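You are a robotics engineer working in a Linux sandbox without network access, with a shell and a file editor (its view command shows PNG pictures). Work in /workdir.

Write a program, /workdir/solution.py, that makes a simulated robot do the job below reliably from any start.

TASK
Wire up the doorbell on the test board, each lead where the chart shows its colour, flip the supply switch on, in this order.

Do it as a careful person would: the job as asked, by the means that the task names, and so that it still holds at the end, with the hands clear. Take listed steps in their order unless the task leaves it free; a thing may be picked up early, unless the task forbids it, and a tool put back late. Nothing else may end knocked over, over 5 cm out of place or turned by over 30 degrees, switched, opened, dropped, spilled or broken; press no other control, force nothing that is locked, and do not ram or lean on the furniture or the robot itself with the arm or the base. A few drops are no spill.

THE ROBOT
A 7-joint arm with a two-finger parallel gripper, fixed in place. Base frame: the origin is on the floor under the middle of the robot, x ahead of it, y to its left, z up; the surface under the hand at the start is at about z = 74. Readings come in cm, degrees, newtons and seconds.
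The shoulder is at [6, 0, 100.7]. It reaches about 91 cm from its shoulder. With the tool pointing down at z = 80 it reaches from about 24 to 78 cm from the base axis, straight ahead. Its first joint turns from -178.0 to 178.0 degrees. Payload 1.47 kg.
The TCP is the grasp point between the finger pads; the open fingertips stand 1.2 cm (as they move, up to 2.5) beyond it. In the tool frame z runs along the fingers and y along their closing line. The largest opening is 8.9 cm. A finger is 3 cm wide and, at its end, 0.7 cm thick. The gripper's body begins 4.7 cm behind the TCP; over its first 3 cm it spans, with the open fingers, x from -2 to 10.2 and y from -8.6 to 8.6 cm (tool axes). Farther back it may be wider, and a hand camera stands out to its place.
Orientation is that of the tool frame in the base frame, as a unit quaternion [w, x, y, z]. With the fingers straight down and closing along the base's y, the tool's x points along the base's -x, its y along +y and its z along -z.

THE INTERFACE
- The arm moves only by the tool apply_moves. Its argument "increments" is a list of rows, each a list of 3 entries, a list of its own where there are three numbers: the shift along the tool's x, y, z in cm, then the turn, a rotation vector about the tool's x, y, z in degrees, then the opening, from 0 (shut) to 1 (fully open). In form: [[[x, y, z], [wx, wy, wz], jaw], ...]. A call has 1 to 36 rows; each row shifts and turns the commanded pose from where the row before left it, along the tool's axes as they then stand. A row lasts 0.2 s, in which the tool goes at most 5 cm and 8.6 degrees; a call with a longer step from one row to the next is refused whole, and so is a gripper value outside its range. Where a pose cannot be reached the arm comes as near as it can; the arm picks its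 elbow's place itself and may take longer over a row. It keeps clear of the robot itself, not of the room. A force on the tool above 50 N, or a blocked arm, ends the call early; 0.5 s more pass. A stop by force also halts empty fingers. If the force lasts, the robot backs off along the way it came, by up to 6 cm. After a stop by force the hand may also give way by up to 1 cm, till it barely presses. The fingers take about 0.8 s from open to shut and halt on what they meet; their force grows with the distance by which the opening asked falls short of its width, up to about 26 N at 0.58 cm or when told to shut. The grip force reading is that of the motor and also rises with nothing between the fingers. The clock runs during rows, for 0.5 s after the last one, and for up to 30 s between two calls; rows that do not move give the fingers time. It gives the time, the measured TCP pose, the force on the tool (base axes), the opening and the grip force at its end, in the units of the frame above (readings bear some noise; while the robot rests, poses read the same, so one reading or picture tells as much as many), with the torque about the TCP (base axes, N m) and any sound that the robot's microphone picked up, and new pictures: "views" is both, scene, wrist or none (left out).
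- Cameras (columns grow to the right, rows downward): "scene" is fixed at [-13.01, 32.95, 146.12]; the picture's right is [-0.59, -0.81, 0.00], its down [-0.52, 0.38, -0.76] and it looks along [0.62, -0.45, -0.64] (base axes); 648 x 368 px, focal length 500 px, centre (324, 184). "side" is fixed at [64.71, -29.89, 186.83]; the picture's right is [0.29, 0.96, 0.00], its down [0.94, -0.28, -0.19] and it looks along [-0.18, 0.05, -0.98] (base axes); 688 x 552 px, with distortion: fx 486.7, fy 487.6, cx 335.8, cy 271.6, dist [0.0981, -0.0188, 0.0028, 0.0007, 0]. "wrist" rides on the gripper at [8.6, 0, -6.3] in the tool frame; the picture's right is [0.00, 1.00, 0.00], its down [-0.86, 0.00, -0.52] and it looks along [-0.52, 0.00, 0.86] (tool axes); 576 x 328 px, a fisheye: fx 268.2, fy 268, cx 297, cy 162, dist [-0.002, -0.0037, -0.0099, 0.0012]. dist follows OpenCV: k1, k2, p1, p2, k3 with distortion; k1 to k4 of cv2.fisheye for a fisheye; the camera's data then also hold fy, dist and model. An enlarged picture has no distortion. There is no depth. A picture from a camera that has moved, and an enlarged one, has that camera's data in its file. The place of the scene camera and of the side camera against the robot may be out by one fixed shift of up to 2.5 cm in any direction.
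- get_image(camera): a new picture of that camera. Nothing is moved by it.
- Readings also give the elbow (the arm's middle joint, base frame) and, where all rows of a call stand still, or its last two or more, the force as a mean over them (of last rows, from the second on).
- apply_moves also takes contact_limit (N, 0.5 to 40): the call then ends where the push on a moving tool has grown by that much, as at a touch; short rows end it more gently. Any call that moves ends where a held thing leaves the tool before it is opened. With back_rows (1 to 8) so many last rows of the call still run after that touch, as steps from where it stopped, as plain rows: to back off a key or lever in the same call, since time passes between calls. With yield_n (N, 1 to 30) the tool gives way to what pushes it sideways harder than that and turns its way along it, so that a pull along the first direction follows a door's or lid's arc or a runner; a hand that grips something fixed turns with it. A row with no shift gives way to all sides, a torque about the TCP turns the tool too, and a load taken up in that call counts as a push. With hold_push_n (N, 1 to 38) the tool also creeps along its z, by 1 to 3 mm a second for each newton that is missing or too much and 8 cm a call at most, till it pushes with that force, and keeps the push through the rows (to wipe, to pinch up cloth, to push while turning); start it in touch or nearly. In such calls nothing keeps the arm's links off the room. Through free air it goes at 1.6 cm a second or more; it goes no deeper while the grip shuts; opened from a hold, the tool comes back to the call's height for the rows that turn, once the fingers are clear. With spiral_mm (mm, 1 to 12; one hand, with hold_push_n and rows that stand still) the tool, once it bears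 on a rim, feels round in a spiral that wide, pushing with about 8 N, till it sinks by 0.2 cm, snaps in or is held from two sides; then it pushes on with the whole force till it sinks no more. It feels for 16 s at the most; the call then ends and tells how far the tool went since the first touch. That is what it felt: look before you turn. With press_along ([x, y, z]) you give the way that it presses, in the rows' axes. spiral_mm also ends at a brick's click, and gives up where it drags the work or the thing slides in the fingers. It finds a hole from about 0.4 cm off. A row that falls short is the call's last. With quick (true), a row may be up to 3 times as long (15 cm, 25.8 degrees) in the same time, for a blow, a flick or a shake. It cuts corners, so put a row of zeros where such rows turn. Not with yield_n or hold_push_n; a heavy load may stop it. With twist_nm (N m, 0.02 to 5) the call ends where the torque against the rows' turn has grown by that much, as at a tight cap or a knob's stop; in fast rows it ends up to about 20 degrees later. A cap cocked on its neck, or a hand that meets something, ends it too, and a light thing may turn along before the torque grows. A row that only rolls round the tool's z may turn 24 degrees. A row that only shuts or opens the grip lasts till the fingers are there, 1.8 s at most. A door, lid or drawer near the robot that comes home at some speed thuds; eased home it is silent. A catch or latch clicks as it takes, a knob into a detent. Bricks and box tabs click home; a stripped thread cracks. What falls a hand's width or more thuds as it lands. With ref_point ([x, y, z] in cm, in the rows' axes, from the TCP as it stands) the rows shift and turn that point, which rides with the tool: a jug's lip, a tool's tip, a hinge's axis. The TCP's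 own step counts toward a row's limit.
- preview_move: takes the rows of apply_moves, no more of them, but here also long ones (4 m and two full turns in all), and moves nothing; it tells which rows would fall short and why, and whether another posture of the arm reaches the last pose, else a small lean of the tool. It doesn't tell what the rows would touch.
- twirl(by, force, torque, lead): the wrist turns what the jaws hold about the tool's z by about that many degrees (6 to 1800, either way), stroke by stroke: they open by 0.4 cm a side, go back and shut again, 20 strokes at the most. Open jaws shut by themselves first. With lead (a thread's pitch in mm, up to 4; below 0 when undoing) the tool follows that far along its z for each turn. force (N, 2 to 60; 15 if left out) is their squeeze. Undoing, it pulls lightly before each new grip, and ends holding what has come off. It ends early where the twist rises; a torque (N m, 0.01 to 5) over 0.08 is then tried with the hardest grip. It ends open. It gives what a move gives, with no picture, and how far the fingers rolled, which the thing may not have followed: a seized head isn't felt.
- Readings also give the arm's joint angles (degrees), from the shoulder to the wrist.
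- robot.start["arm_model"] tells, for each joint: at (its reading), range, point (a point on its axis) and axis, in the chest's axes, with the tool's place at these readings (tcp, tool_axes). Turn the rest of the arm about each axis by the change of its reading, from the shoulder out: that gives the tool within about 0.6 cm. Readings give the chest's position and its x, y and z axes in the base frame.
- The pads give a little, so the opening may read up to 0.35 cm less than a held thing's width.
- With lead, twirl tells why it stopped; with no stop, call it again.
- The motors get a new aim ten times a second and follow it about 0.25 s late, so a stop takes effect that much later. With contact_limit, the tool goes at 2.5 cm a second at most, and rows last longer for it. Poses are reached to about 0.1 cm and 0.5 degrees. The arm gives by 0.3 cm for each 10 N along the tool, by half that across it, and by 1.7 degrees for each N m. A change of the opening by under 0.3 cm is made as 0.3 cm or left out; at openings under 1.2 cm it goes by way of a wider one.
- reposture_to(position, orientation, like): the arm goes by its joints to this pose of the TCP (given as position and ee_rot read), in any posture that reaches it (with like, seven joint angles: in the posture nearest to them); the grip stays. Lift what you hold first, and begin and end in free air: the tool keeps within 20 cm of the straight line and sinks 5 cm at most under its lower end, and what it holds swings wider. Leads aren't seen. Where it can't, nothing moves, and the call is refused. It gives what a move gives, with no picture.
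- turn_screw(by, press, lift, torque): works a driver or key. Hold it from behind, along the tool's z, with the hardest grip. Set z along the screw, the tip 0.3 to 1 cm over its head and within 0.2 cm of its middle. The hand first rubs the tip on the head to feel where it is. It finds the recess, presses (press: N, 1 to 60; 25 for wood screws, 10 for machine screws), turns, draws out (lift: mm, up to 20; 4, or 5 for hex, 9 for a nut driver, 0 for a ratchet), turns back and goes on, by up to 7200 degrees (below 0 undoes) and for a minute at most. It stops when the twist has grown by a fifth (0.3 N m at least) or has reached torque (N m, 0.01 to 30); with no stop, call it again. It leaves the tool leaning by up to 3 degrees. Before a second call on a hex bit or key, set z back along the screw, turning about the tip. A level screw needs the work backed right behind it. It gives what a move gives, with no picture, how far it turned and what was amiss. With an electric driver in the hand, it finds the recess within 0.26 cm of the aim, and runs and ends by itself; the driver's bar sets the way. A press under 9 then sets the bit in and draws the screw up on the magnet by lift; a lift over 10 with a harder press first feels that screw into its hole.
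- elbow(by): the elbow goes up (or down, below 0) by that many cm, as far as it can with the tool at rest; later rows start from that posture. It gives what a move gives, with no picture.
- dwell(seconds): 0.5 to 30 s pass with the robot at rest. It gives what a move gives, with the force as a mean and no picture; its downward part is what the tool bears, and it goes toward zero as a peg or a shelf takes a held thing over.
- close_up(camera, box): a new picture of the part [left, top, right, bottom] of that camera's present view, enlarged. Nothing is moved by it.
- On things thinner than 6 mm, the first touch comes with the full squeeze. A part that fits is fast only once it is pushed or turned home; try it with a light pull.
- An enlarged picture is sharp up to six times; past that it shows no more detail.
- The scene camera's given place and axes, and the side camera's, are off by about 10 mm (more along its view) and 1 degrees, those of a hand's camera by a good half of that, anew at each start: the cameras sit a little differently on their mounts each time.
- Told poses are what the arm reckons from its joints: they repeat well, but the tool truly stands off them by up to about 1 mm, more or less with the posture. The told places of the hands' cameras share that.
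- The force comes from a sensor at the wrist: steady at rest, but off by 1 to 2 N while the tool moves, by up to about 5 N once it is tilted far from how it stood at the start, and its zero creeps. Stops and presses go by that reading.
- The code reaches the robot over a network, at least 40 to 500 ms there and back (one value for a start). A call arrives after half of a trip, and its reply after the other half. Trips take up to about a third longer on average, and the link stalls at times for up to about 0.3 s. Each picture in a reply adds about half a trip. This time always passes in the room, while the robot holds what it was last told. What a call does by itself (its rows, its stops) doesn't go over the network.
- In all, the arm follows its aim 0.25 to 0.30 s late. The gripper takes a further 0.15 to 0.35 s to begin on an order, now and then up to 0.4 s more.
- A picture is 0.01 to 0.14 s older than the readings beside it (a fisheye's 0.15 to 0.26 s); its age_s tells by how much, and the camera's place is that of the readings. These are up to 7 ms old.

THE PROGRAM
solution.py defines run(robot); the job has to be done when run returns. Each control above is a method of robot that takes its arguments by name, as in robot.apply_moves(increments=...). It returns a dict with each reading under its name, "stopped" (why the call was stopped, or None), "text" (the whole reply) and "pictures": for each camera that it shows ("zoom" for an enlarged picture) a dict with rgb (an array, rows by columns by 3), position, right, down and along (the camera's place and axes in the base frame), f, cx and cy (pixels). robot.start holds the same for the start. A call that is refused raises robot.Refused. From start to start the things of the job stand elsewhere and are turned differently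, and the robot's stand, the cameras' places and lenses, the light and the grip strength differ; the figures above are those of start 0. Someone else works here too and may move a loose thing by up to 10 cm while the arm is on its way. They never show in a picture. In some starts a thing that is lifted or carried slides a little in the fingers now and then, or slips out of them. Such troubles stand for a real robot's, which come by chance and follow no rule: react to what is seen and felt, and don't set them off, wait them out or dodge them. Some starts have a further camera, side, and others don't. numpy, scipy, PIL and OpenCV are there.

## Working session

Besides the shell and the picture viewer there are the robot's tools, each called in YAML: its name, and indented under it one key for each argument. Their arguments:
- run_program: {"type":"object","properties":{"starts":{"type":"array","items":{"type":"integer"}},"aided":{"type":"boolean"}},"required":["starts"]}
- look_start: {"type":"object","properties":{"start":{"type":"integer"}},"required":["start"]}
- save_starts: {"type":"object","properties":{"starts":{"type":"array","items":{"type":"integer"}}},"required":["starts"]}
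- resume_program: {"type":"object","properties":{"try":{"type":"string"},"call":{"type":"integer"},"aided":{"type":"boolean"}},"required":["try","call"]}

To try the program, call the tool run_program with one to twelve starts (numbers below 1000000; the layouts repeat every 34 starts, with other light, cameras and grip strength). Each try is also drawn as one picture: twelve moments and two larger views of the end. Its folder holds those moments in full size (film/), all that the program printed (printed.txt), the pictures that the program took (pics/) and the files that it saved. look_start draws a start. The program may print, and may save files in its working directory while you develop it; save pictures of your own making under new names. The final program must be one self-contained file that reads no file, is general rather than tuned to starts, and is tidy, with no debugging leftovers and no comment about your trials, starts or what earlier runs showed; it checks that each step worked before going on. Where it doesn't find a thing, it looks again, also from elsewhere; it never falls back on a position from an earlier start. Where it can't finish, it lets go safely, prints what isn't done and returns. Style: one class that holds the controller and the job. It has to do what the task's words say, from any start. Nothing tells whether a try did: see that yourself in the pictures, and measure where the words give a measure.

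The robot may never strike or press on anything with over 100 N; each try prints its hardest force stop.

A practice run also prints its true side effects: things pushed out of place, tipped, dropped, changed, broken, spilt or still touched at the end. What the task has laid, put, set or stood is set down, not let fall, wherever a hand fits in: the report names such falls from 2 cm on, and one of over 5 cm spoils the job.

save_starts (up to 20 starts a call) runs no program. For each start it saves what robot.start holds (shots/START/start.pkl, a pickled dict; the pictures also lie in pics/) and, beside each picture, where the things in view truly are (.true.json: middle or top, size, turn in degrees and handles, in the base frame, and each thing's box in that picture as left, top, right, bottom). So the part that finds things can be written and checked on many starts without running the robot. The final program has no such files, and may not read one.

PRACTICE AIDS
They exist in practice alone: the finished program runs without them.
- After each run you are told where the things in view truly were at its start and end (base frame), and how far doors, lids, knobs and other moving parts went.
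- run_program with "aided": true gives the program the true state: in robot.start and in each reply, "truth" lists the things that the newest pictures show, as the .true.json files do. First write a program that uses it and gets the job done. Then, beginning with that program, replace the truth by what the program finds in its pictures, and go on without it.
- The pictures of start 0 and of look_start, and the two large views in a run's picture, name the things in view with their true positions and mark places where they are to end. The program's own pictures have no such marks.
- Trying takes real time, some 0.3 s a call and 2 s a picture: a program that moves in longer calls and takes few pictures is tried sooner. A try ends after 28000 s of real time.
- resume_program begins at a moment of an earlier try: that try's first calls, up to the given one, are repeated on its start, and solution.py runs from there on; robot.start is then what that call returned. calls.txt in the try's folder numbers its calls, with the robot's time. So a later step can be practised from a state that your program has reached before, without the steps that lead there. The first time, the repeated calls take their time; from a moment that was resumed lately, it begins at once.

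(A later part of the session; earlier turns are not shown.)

View /workdir/v/m_scene_0.png

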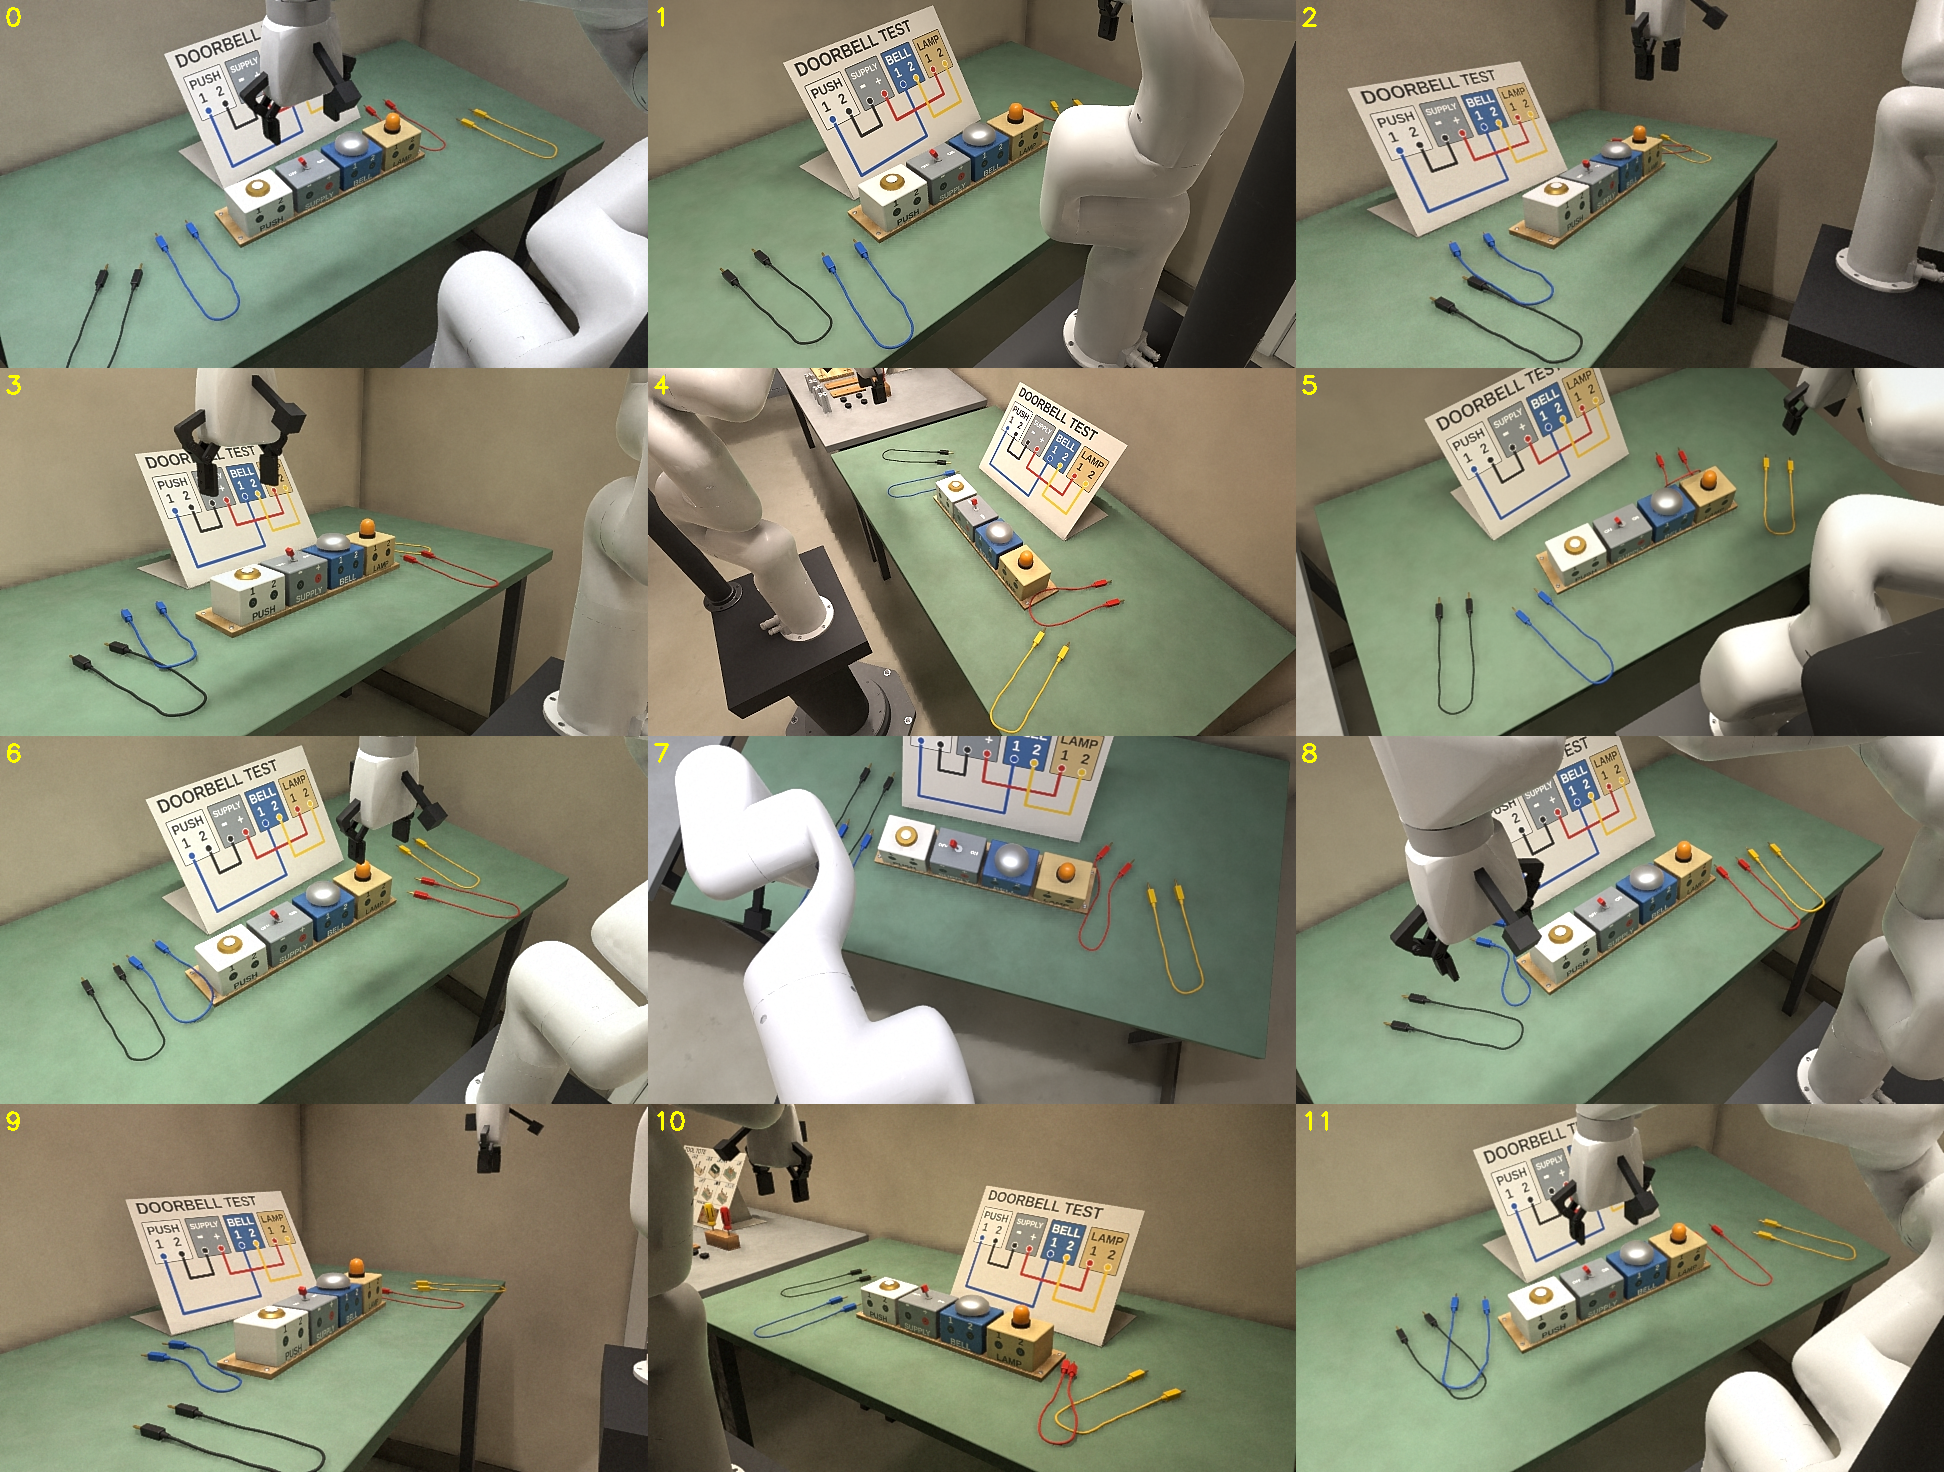

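View /workdir/v/m_wrist_0.png

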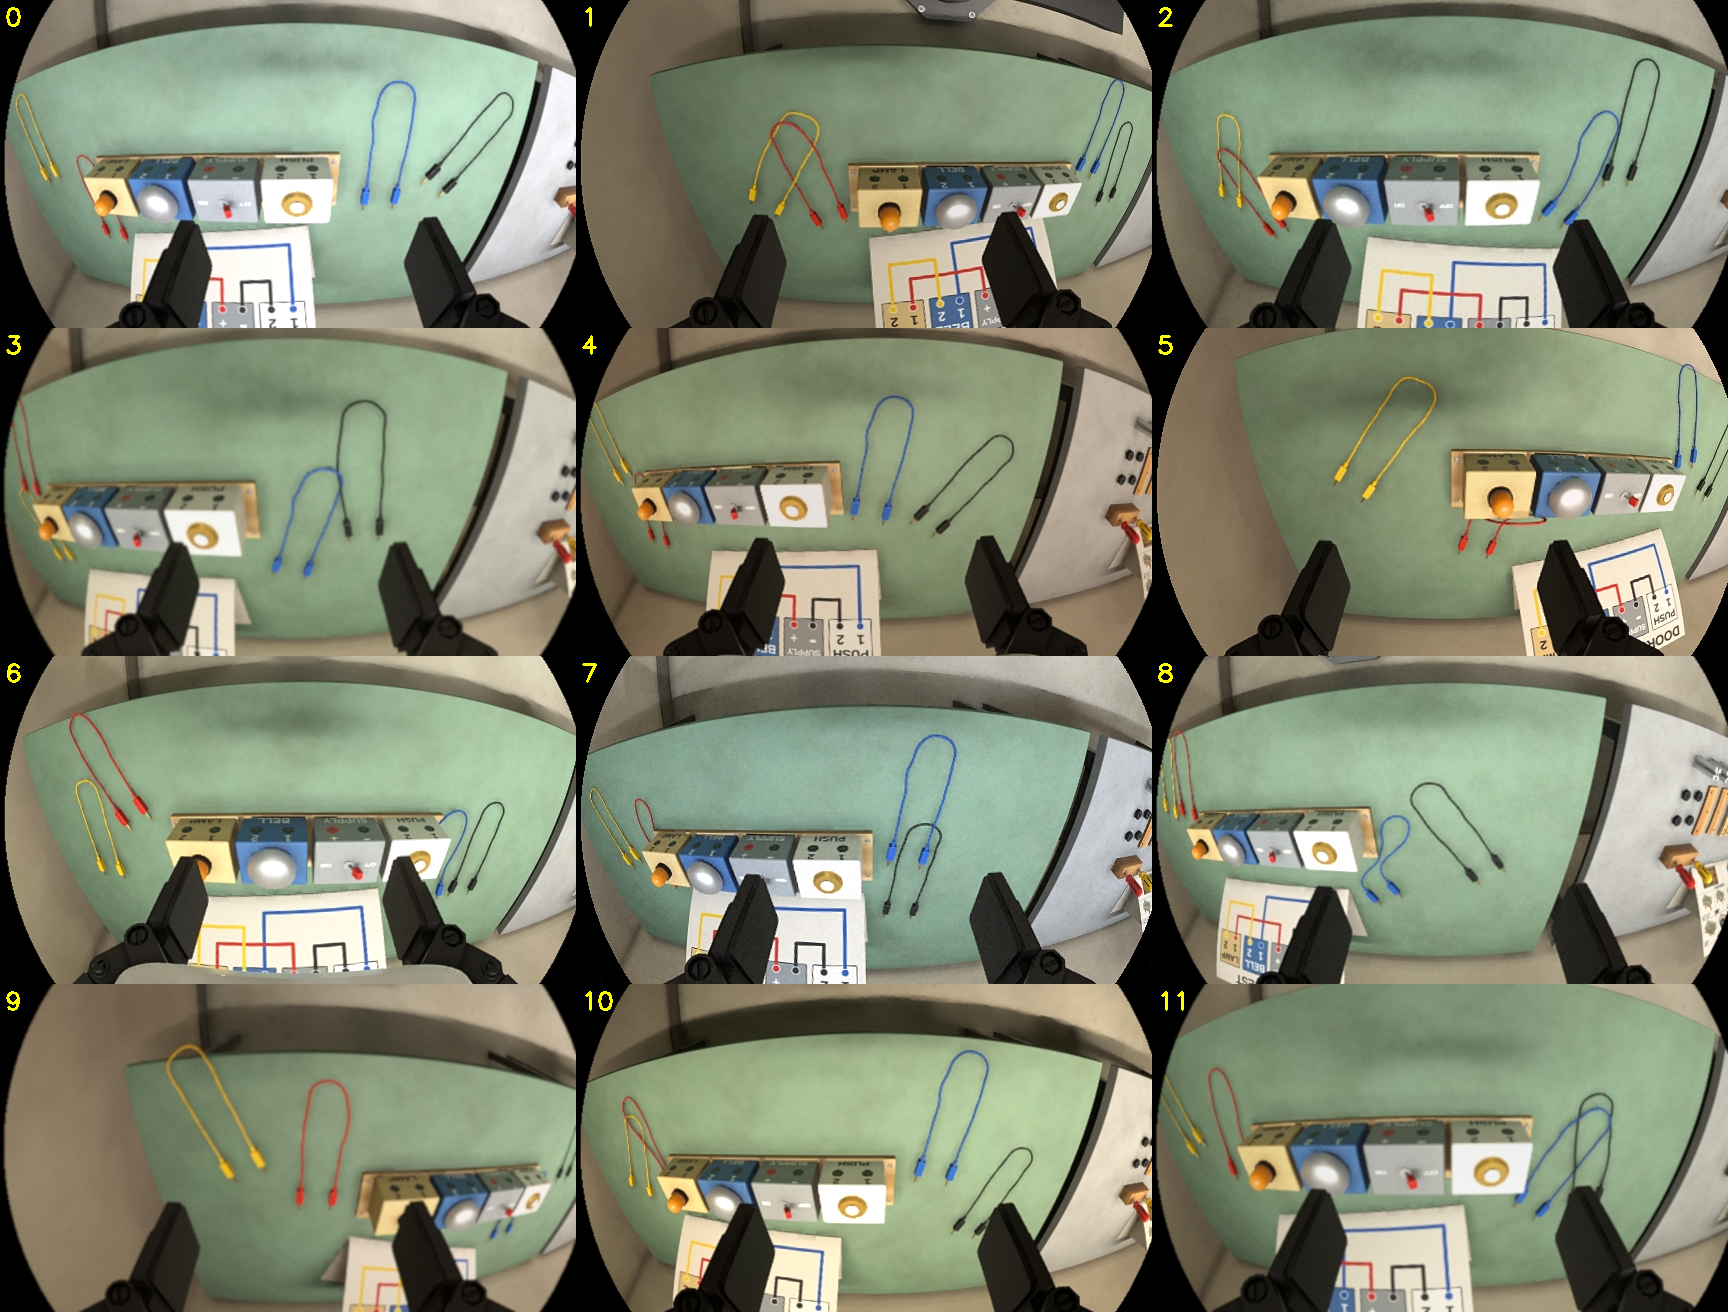

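View /workdir/v/m_side_0.png

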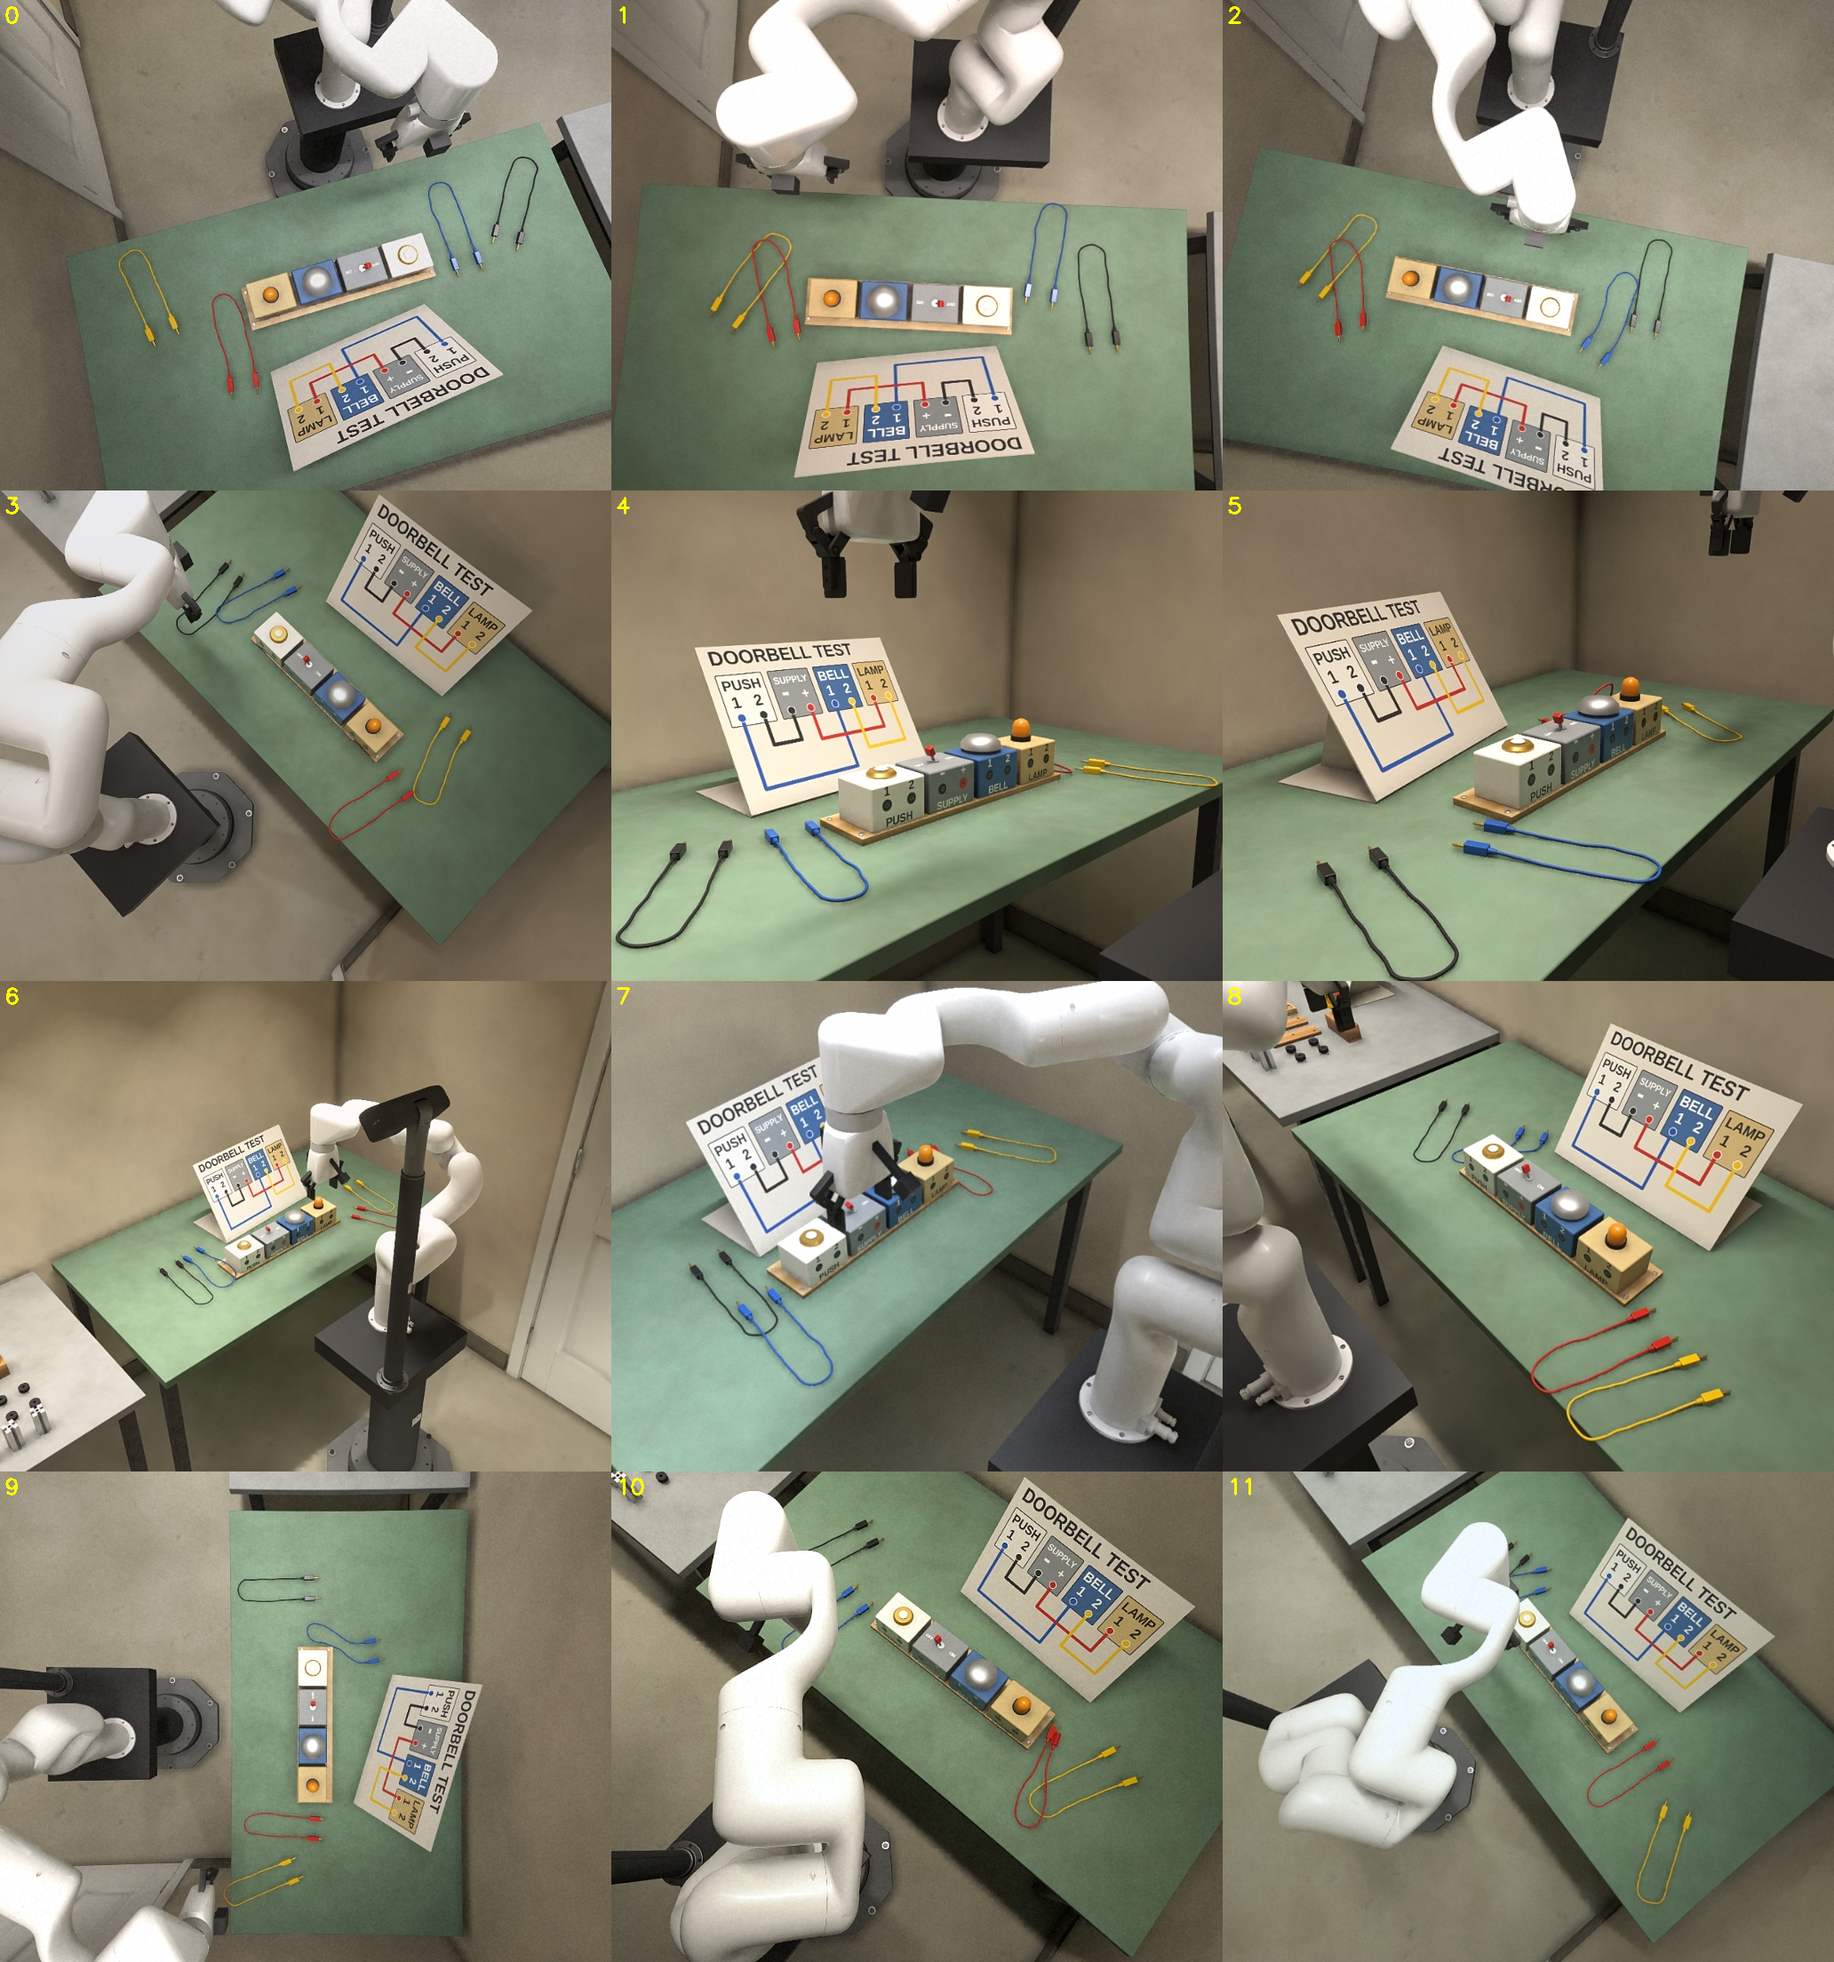

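```bash
cd /workdir; cat > truth.py <<'E'
import json,glob
def truth(i):
    T={}
    for f in sorted(glob.glob(f'shots/{i}/pics/*.true.json')):
        for t in json.load(open(f))['things']:
            T[(t['name'],tuple(t['centre']))]=t
    return list(T.values())
if __name__=='__main__':
  for i in range(34):
    T=truth(i)
    sw=[t for t in T if t['name']=='supply switch']
    print(i,[(s['pivot'],s['axis'][:2],s['now']) for s in sw], set(t['name'] for t in T)-{'supply switch','banana plug','patch lead'})
    P=sorted([t for t in T if t['name']=='banana plug'],key=lambda t:-t['centre'][1])
    print('    ',' '.join(f"({t['centre'][0]:.0f},{t['centre'][1]:.0f}{'' if t['centre'][2]==74.6 else ',z'+str(t['centre'][2])}|{t.get('yaw',0)+90:.0f}{'' if t.get('tilt')==90 else ',t'+str(t.get('tilt'))})" for t in P))
E
python3 truth.py
```

```text
0 [([56.7, -10.3, 82.0], [1.0, 0.0], -26.0)] set()
     (60,32|-35) (57,27|-35) (62,20|0) (62,14|0) (75,-42|-6) (74,-49|-6) (56,-58|11) (57,-64|11)
1 [([51.8, -5.3, 82.0], [1.0, 0.0], -26.0)] set()
     (58,37|7) (59,31|7) (49,23|-9) (48,17|-9) (59,-37|14) (61,-43|19) (58,-51,z74.7|-33,t89) (55,-56|-24)
2 [([61.7, 4.7, 82.0], [1.0, 0.0], -26.0)] set()
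     (62,44|-1) (62,38|-1) (72,33|-27) (70,27|-27) (75,-30|15) (79,-35|20) (70,-41,z74.7|-24) (68,-46|-25)
3 [([61.7, -0.3, 82.0], [1.0, 0.0], -26.0)] set()
     (67,39|8) (67,34,z74.7|14,t88) (77,27|-13) (76,21|-16) (79,-35|11) (59,-36|-11) (80,-42|11) (58,-42|-11)
4 [([56.7, 4.7, 82.0], [1.0, 0.0], -26.0)] set()
     (68,43|-37) (64,38|-37) (64,32|-12) (62,26|-12) (74,-29|-15) (51,-33|23) (73,-35|-15) (53,-39|23)
5 [([51.8, -0.3, 82.0], [1.0, 0.0], -26.0)] set()
     (56,42|-19) (54,36|-19) (46,27|17) (48,21|17) (70,-22|-14) (68,-28|-14) (55,-46|-38) (52,-50|-38)
6 [([56.7, 4.7, 82.0], [1.0, 0.0], -26.0)] set()
     (72,39|-1) (72,33|-1) (73,29|8) (74,23|8) (51,-31|25) (53,-37|25) (67,-44|-5) (66,-50|-5)
7 [([66.8, -0.3, 82.0], [1.0, 0.0], -26.0)] set()
     (68,28,z74.7|-9,t89) (84,27|-9) (67,22|-9) (83,21|-9) (78,-31|-28) (75,-37|-28) (70,-43|22) (73,-49|22)
8 [([56.8, 4.7, 82.0], [1.0, 0.0], -26.0)] set()
     (65,47|35) (69,42|35) (73,25|29) (76,20|29) (53,-28|-17) (52,-34|-17) (52,-39|-23) (50,-45|-23)
9 [([66.8, 9.7, 82.0], [1.0, 0.0], -26.0)] set()
     (66,49|2) (66,43|2) (86,30|11) (87,24|11) (68,-25|-4) (68,-32|-4) (59,-38|22) (62,-44|22)
10 [([61.7, 4.7, 82.0], [1.0, 0.0], -26.0)] set()
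     (78,44|-21) (76,38|-21) (61,34|-11) (60,28|-11) (64,-27|15) (64,-29,z74.8|18) (69,-40|-23) (66,-47|-30)
11 [([56.7, -10.3, 82.0], [1.0, 0.0], -26.0)] set()
     (70,26|2) (71,20,z74.7|9,t89) (73,14|-27) (68,9|-18) (63,-45|-5) (63,-52|-5) (54,-60|29) (57,-65|29)
12 [([66.8, 4.7, 82.0], [1.0, 0.0], -26.0)] set()
     (61,48|-3) (61,42|-3) (77,33|39) (80,28|39) (70,-29|14) (70,-33|12) (80,-42|-13) (78,-48|-16)
13 [([56.7, 9.7, 82.0], [1.0, 0.0], -26.0)] {'wiring chart'}
     (64,53|-7) (63,47|-7) (66,38|-25) (63,32|-25) (70,-26|20) (72,-32|19) (53,-36,z74.7|34) (57,-41|34)
14 [([51.7, 4.7, 82.0], [1.0, 0.0], -26.0)] set()
     (55,48|-9) (54,42|-9) (62,36|-29) (59,31|-29) (55,-30|-21) (53,-36|-19) (64,-38|-21) (61,-44|-21)
15 [([56.8, 9.7, 82.0], [1.0, 0.0], -26.0)] set()
     (76,41|-28) (54,38|-5) (73,36|-28) (54,32|-5) (54,-24|-27) (52,-30|-27) (53,-35|11) (54,-41|11)
16 [([51.7, -5.3, 82.0], [1.0, 0.0], -26.0)] {'wiring chart'}
     (67,30|21) (69,24|21) (50,23|-6) (49,17|-6) (69,-32|19) (71,-38|19) (61,-46|36) (65,-51|35)
17 [([61.7, -5.3, 82.0], [1.0, 0.0], -26.0)] set()
     (56,28|4) (69,26|-13) (56,21|4) (68,20|-13) (68,-40|-9) (81,-41|-19) (67,-46|-9) (79,-47|-19)
18 [([66.8, -0.3, 82.0], [1.0, 0.0], -26.0)] set()
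     (63,44|2) (63,38|2) (74,31|-13) (72,25|-13) (71,-35|10) (75,-41|14) (69,-46,z74.7|-17,t89) (67,-52|-19)
19 [([61.7, 9.7, 82.0], [1.0, 0.0], -26.0)] set()
     (58,47|8) (72,42|-6) (58,41,z74.7|9,t89) (72,36|-6) (70,-23|12) (72,-29|12) (58,-34,z74.7|-10,t89) (56,-40|-11)
20 [([61.7, 9.7, 82.0], [1.0, 0.0], -26.0)] set()
     (73,47|33) (77,42|32) (78,36|-1) (78,30|2) (66,-23|7) (67,-29|7) (77,-37|-36) (73,-42|-36)
21 [([51.8, -10.3, 82.0], [1.0, 0.0], -26.0)] set()
     (63,28|1) (63,21|1) (47,17|-3) (47,11|-3) (52,-45|-2) (52,-52|-2) (60,-59|-2) (60,-65|-2)
22 [([51.8, 9.7, 82.0], [1.0, 0.0], -26.0)] set()
     (55,51|-23) (52,45|-23) (54,39|-17) (52,33|-17) (66,-16|-29) (64,-21|-29) (62,-37|-1) (62,-43|-1)
23 [([56.8, -0.3, 82.0], [1.0, 0.0], -26.0)] set()
     (51,38|13) (53,32|13) (58,28|3) (59,22|3) (67,-35|-15) (65,-41|-15) (52,-44|25) (54,-50|25)
24 [([51.8, 4.7, 82.0], [1.0, 0.0], -26.0)] set()
     (52,45|-19) (50,39|-19) (45,32|-11) (44,26|-11) (62,-29|-34) (58,-34|-34) (64,-40|-35) (61,-45|-35)
25 [([61.8, -0.3, 82.0], [1.0, 0.0], -26.0)] set()
     (62,43|-13) (60,37|-13) (69,29|-22) (67,23|-22) (75,-28|-34) (72,-33,z74.7|-34) (79,-39|9) (80,-45|9)
26 [([61.8, 4.7, 82.0], [1.0, 0.0], -26.0)] set()
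     (55,45|36) (58,40|36) (77,23|-1) (77,17|-1) (65,-28|-3) (65,-34|-3) (61,-42|30) (64,-47|30)
27 [([61.7, -0.3, 82.0], [1.0, 0.0], -26.0)] set()
     (81,38|-4) (80,32|-4) (55,29|14) (56,23|14) (77,-29|-31) (74,-35|-31) (76,-45|-33) (72,-50|-33)
28 [([51.8, -5.3, 82.0], [1.0, 0.0], -26.0)] set()
     (66,33|30) (69,27|30) (61,21|-32) (58,15|-32) (58,-39|-8) (57,-46|-8) (48,-52|-34) (44,-58|-34)
29 [([51.7, 4.7, 82.0], [1.0, 0.0], -26.0)] set()
     (70,39|-27) (68,33|-27) (47,33|-31) (43,27|-31) (48,-29|14) (50,-35|14) (63,-41|-3) (63,-47|-3)
30 [([61.7, 4.7, 82.0], [1.0, 0.0], -26.0)] set()
     (75,47|-38) (71,42|-38) (64,32|6) (65,26|6) (81,-26|7) (81,-32|8) (76,-40|-5) (77,-46|-14)
31 [([61.7, 4.7, 82.0], [1.0, 0.0], -26.0)] set()
     (70,45|19) (72,39|19) (70,35,z74.7|-9,t88) (69,29|-7) (73,-19|9) (74,-25|9) (74,-37|0) (74,-43|0)
32 [([61.8, 9.7, 82.0], [1.0, 0.0], -26.0)] set()
     (65,52|-5) (64,46|-5) (67,39|-20) (65,33|-20) (68,-25|-2) (67,-30|0) (70,-39|-23) (68,-45|-26)
33 [([56.7, 4.7, 82.0], [1.0, 0.0], -26.0)] set()
     (63,49|-27) (60,43|-27) (65,36|-8) (64,30|-8) (64,-30|-17) (62,-36|-17) (70,-42|-16) (68,-48|-16)
```

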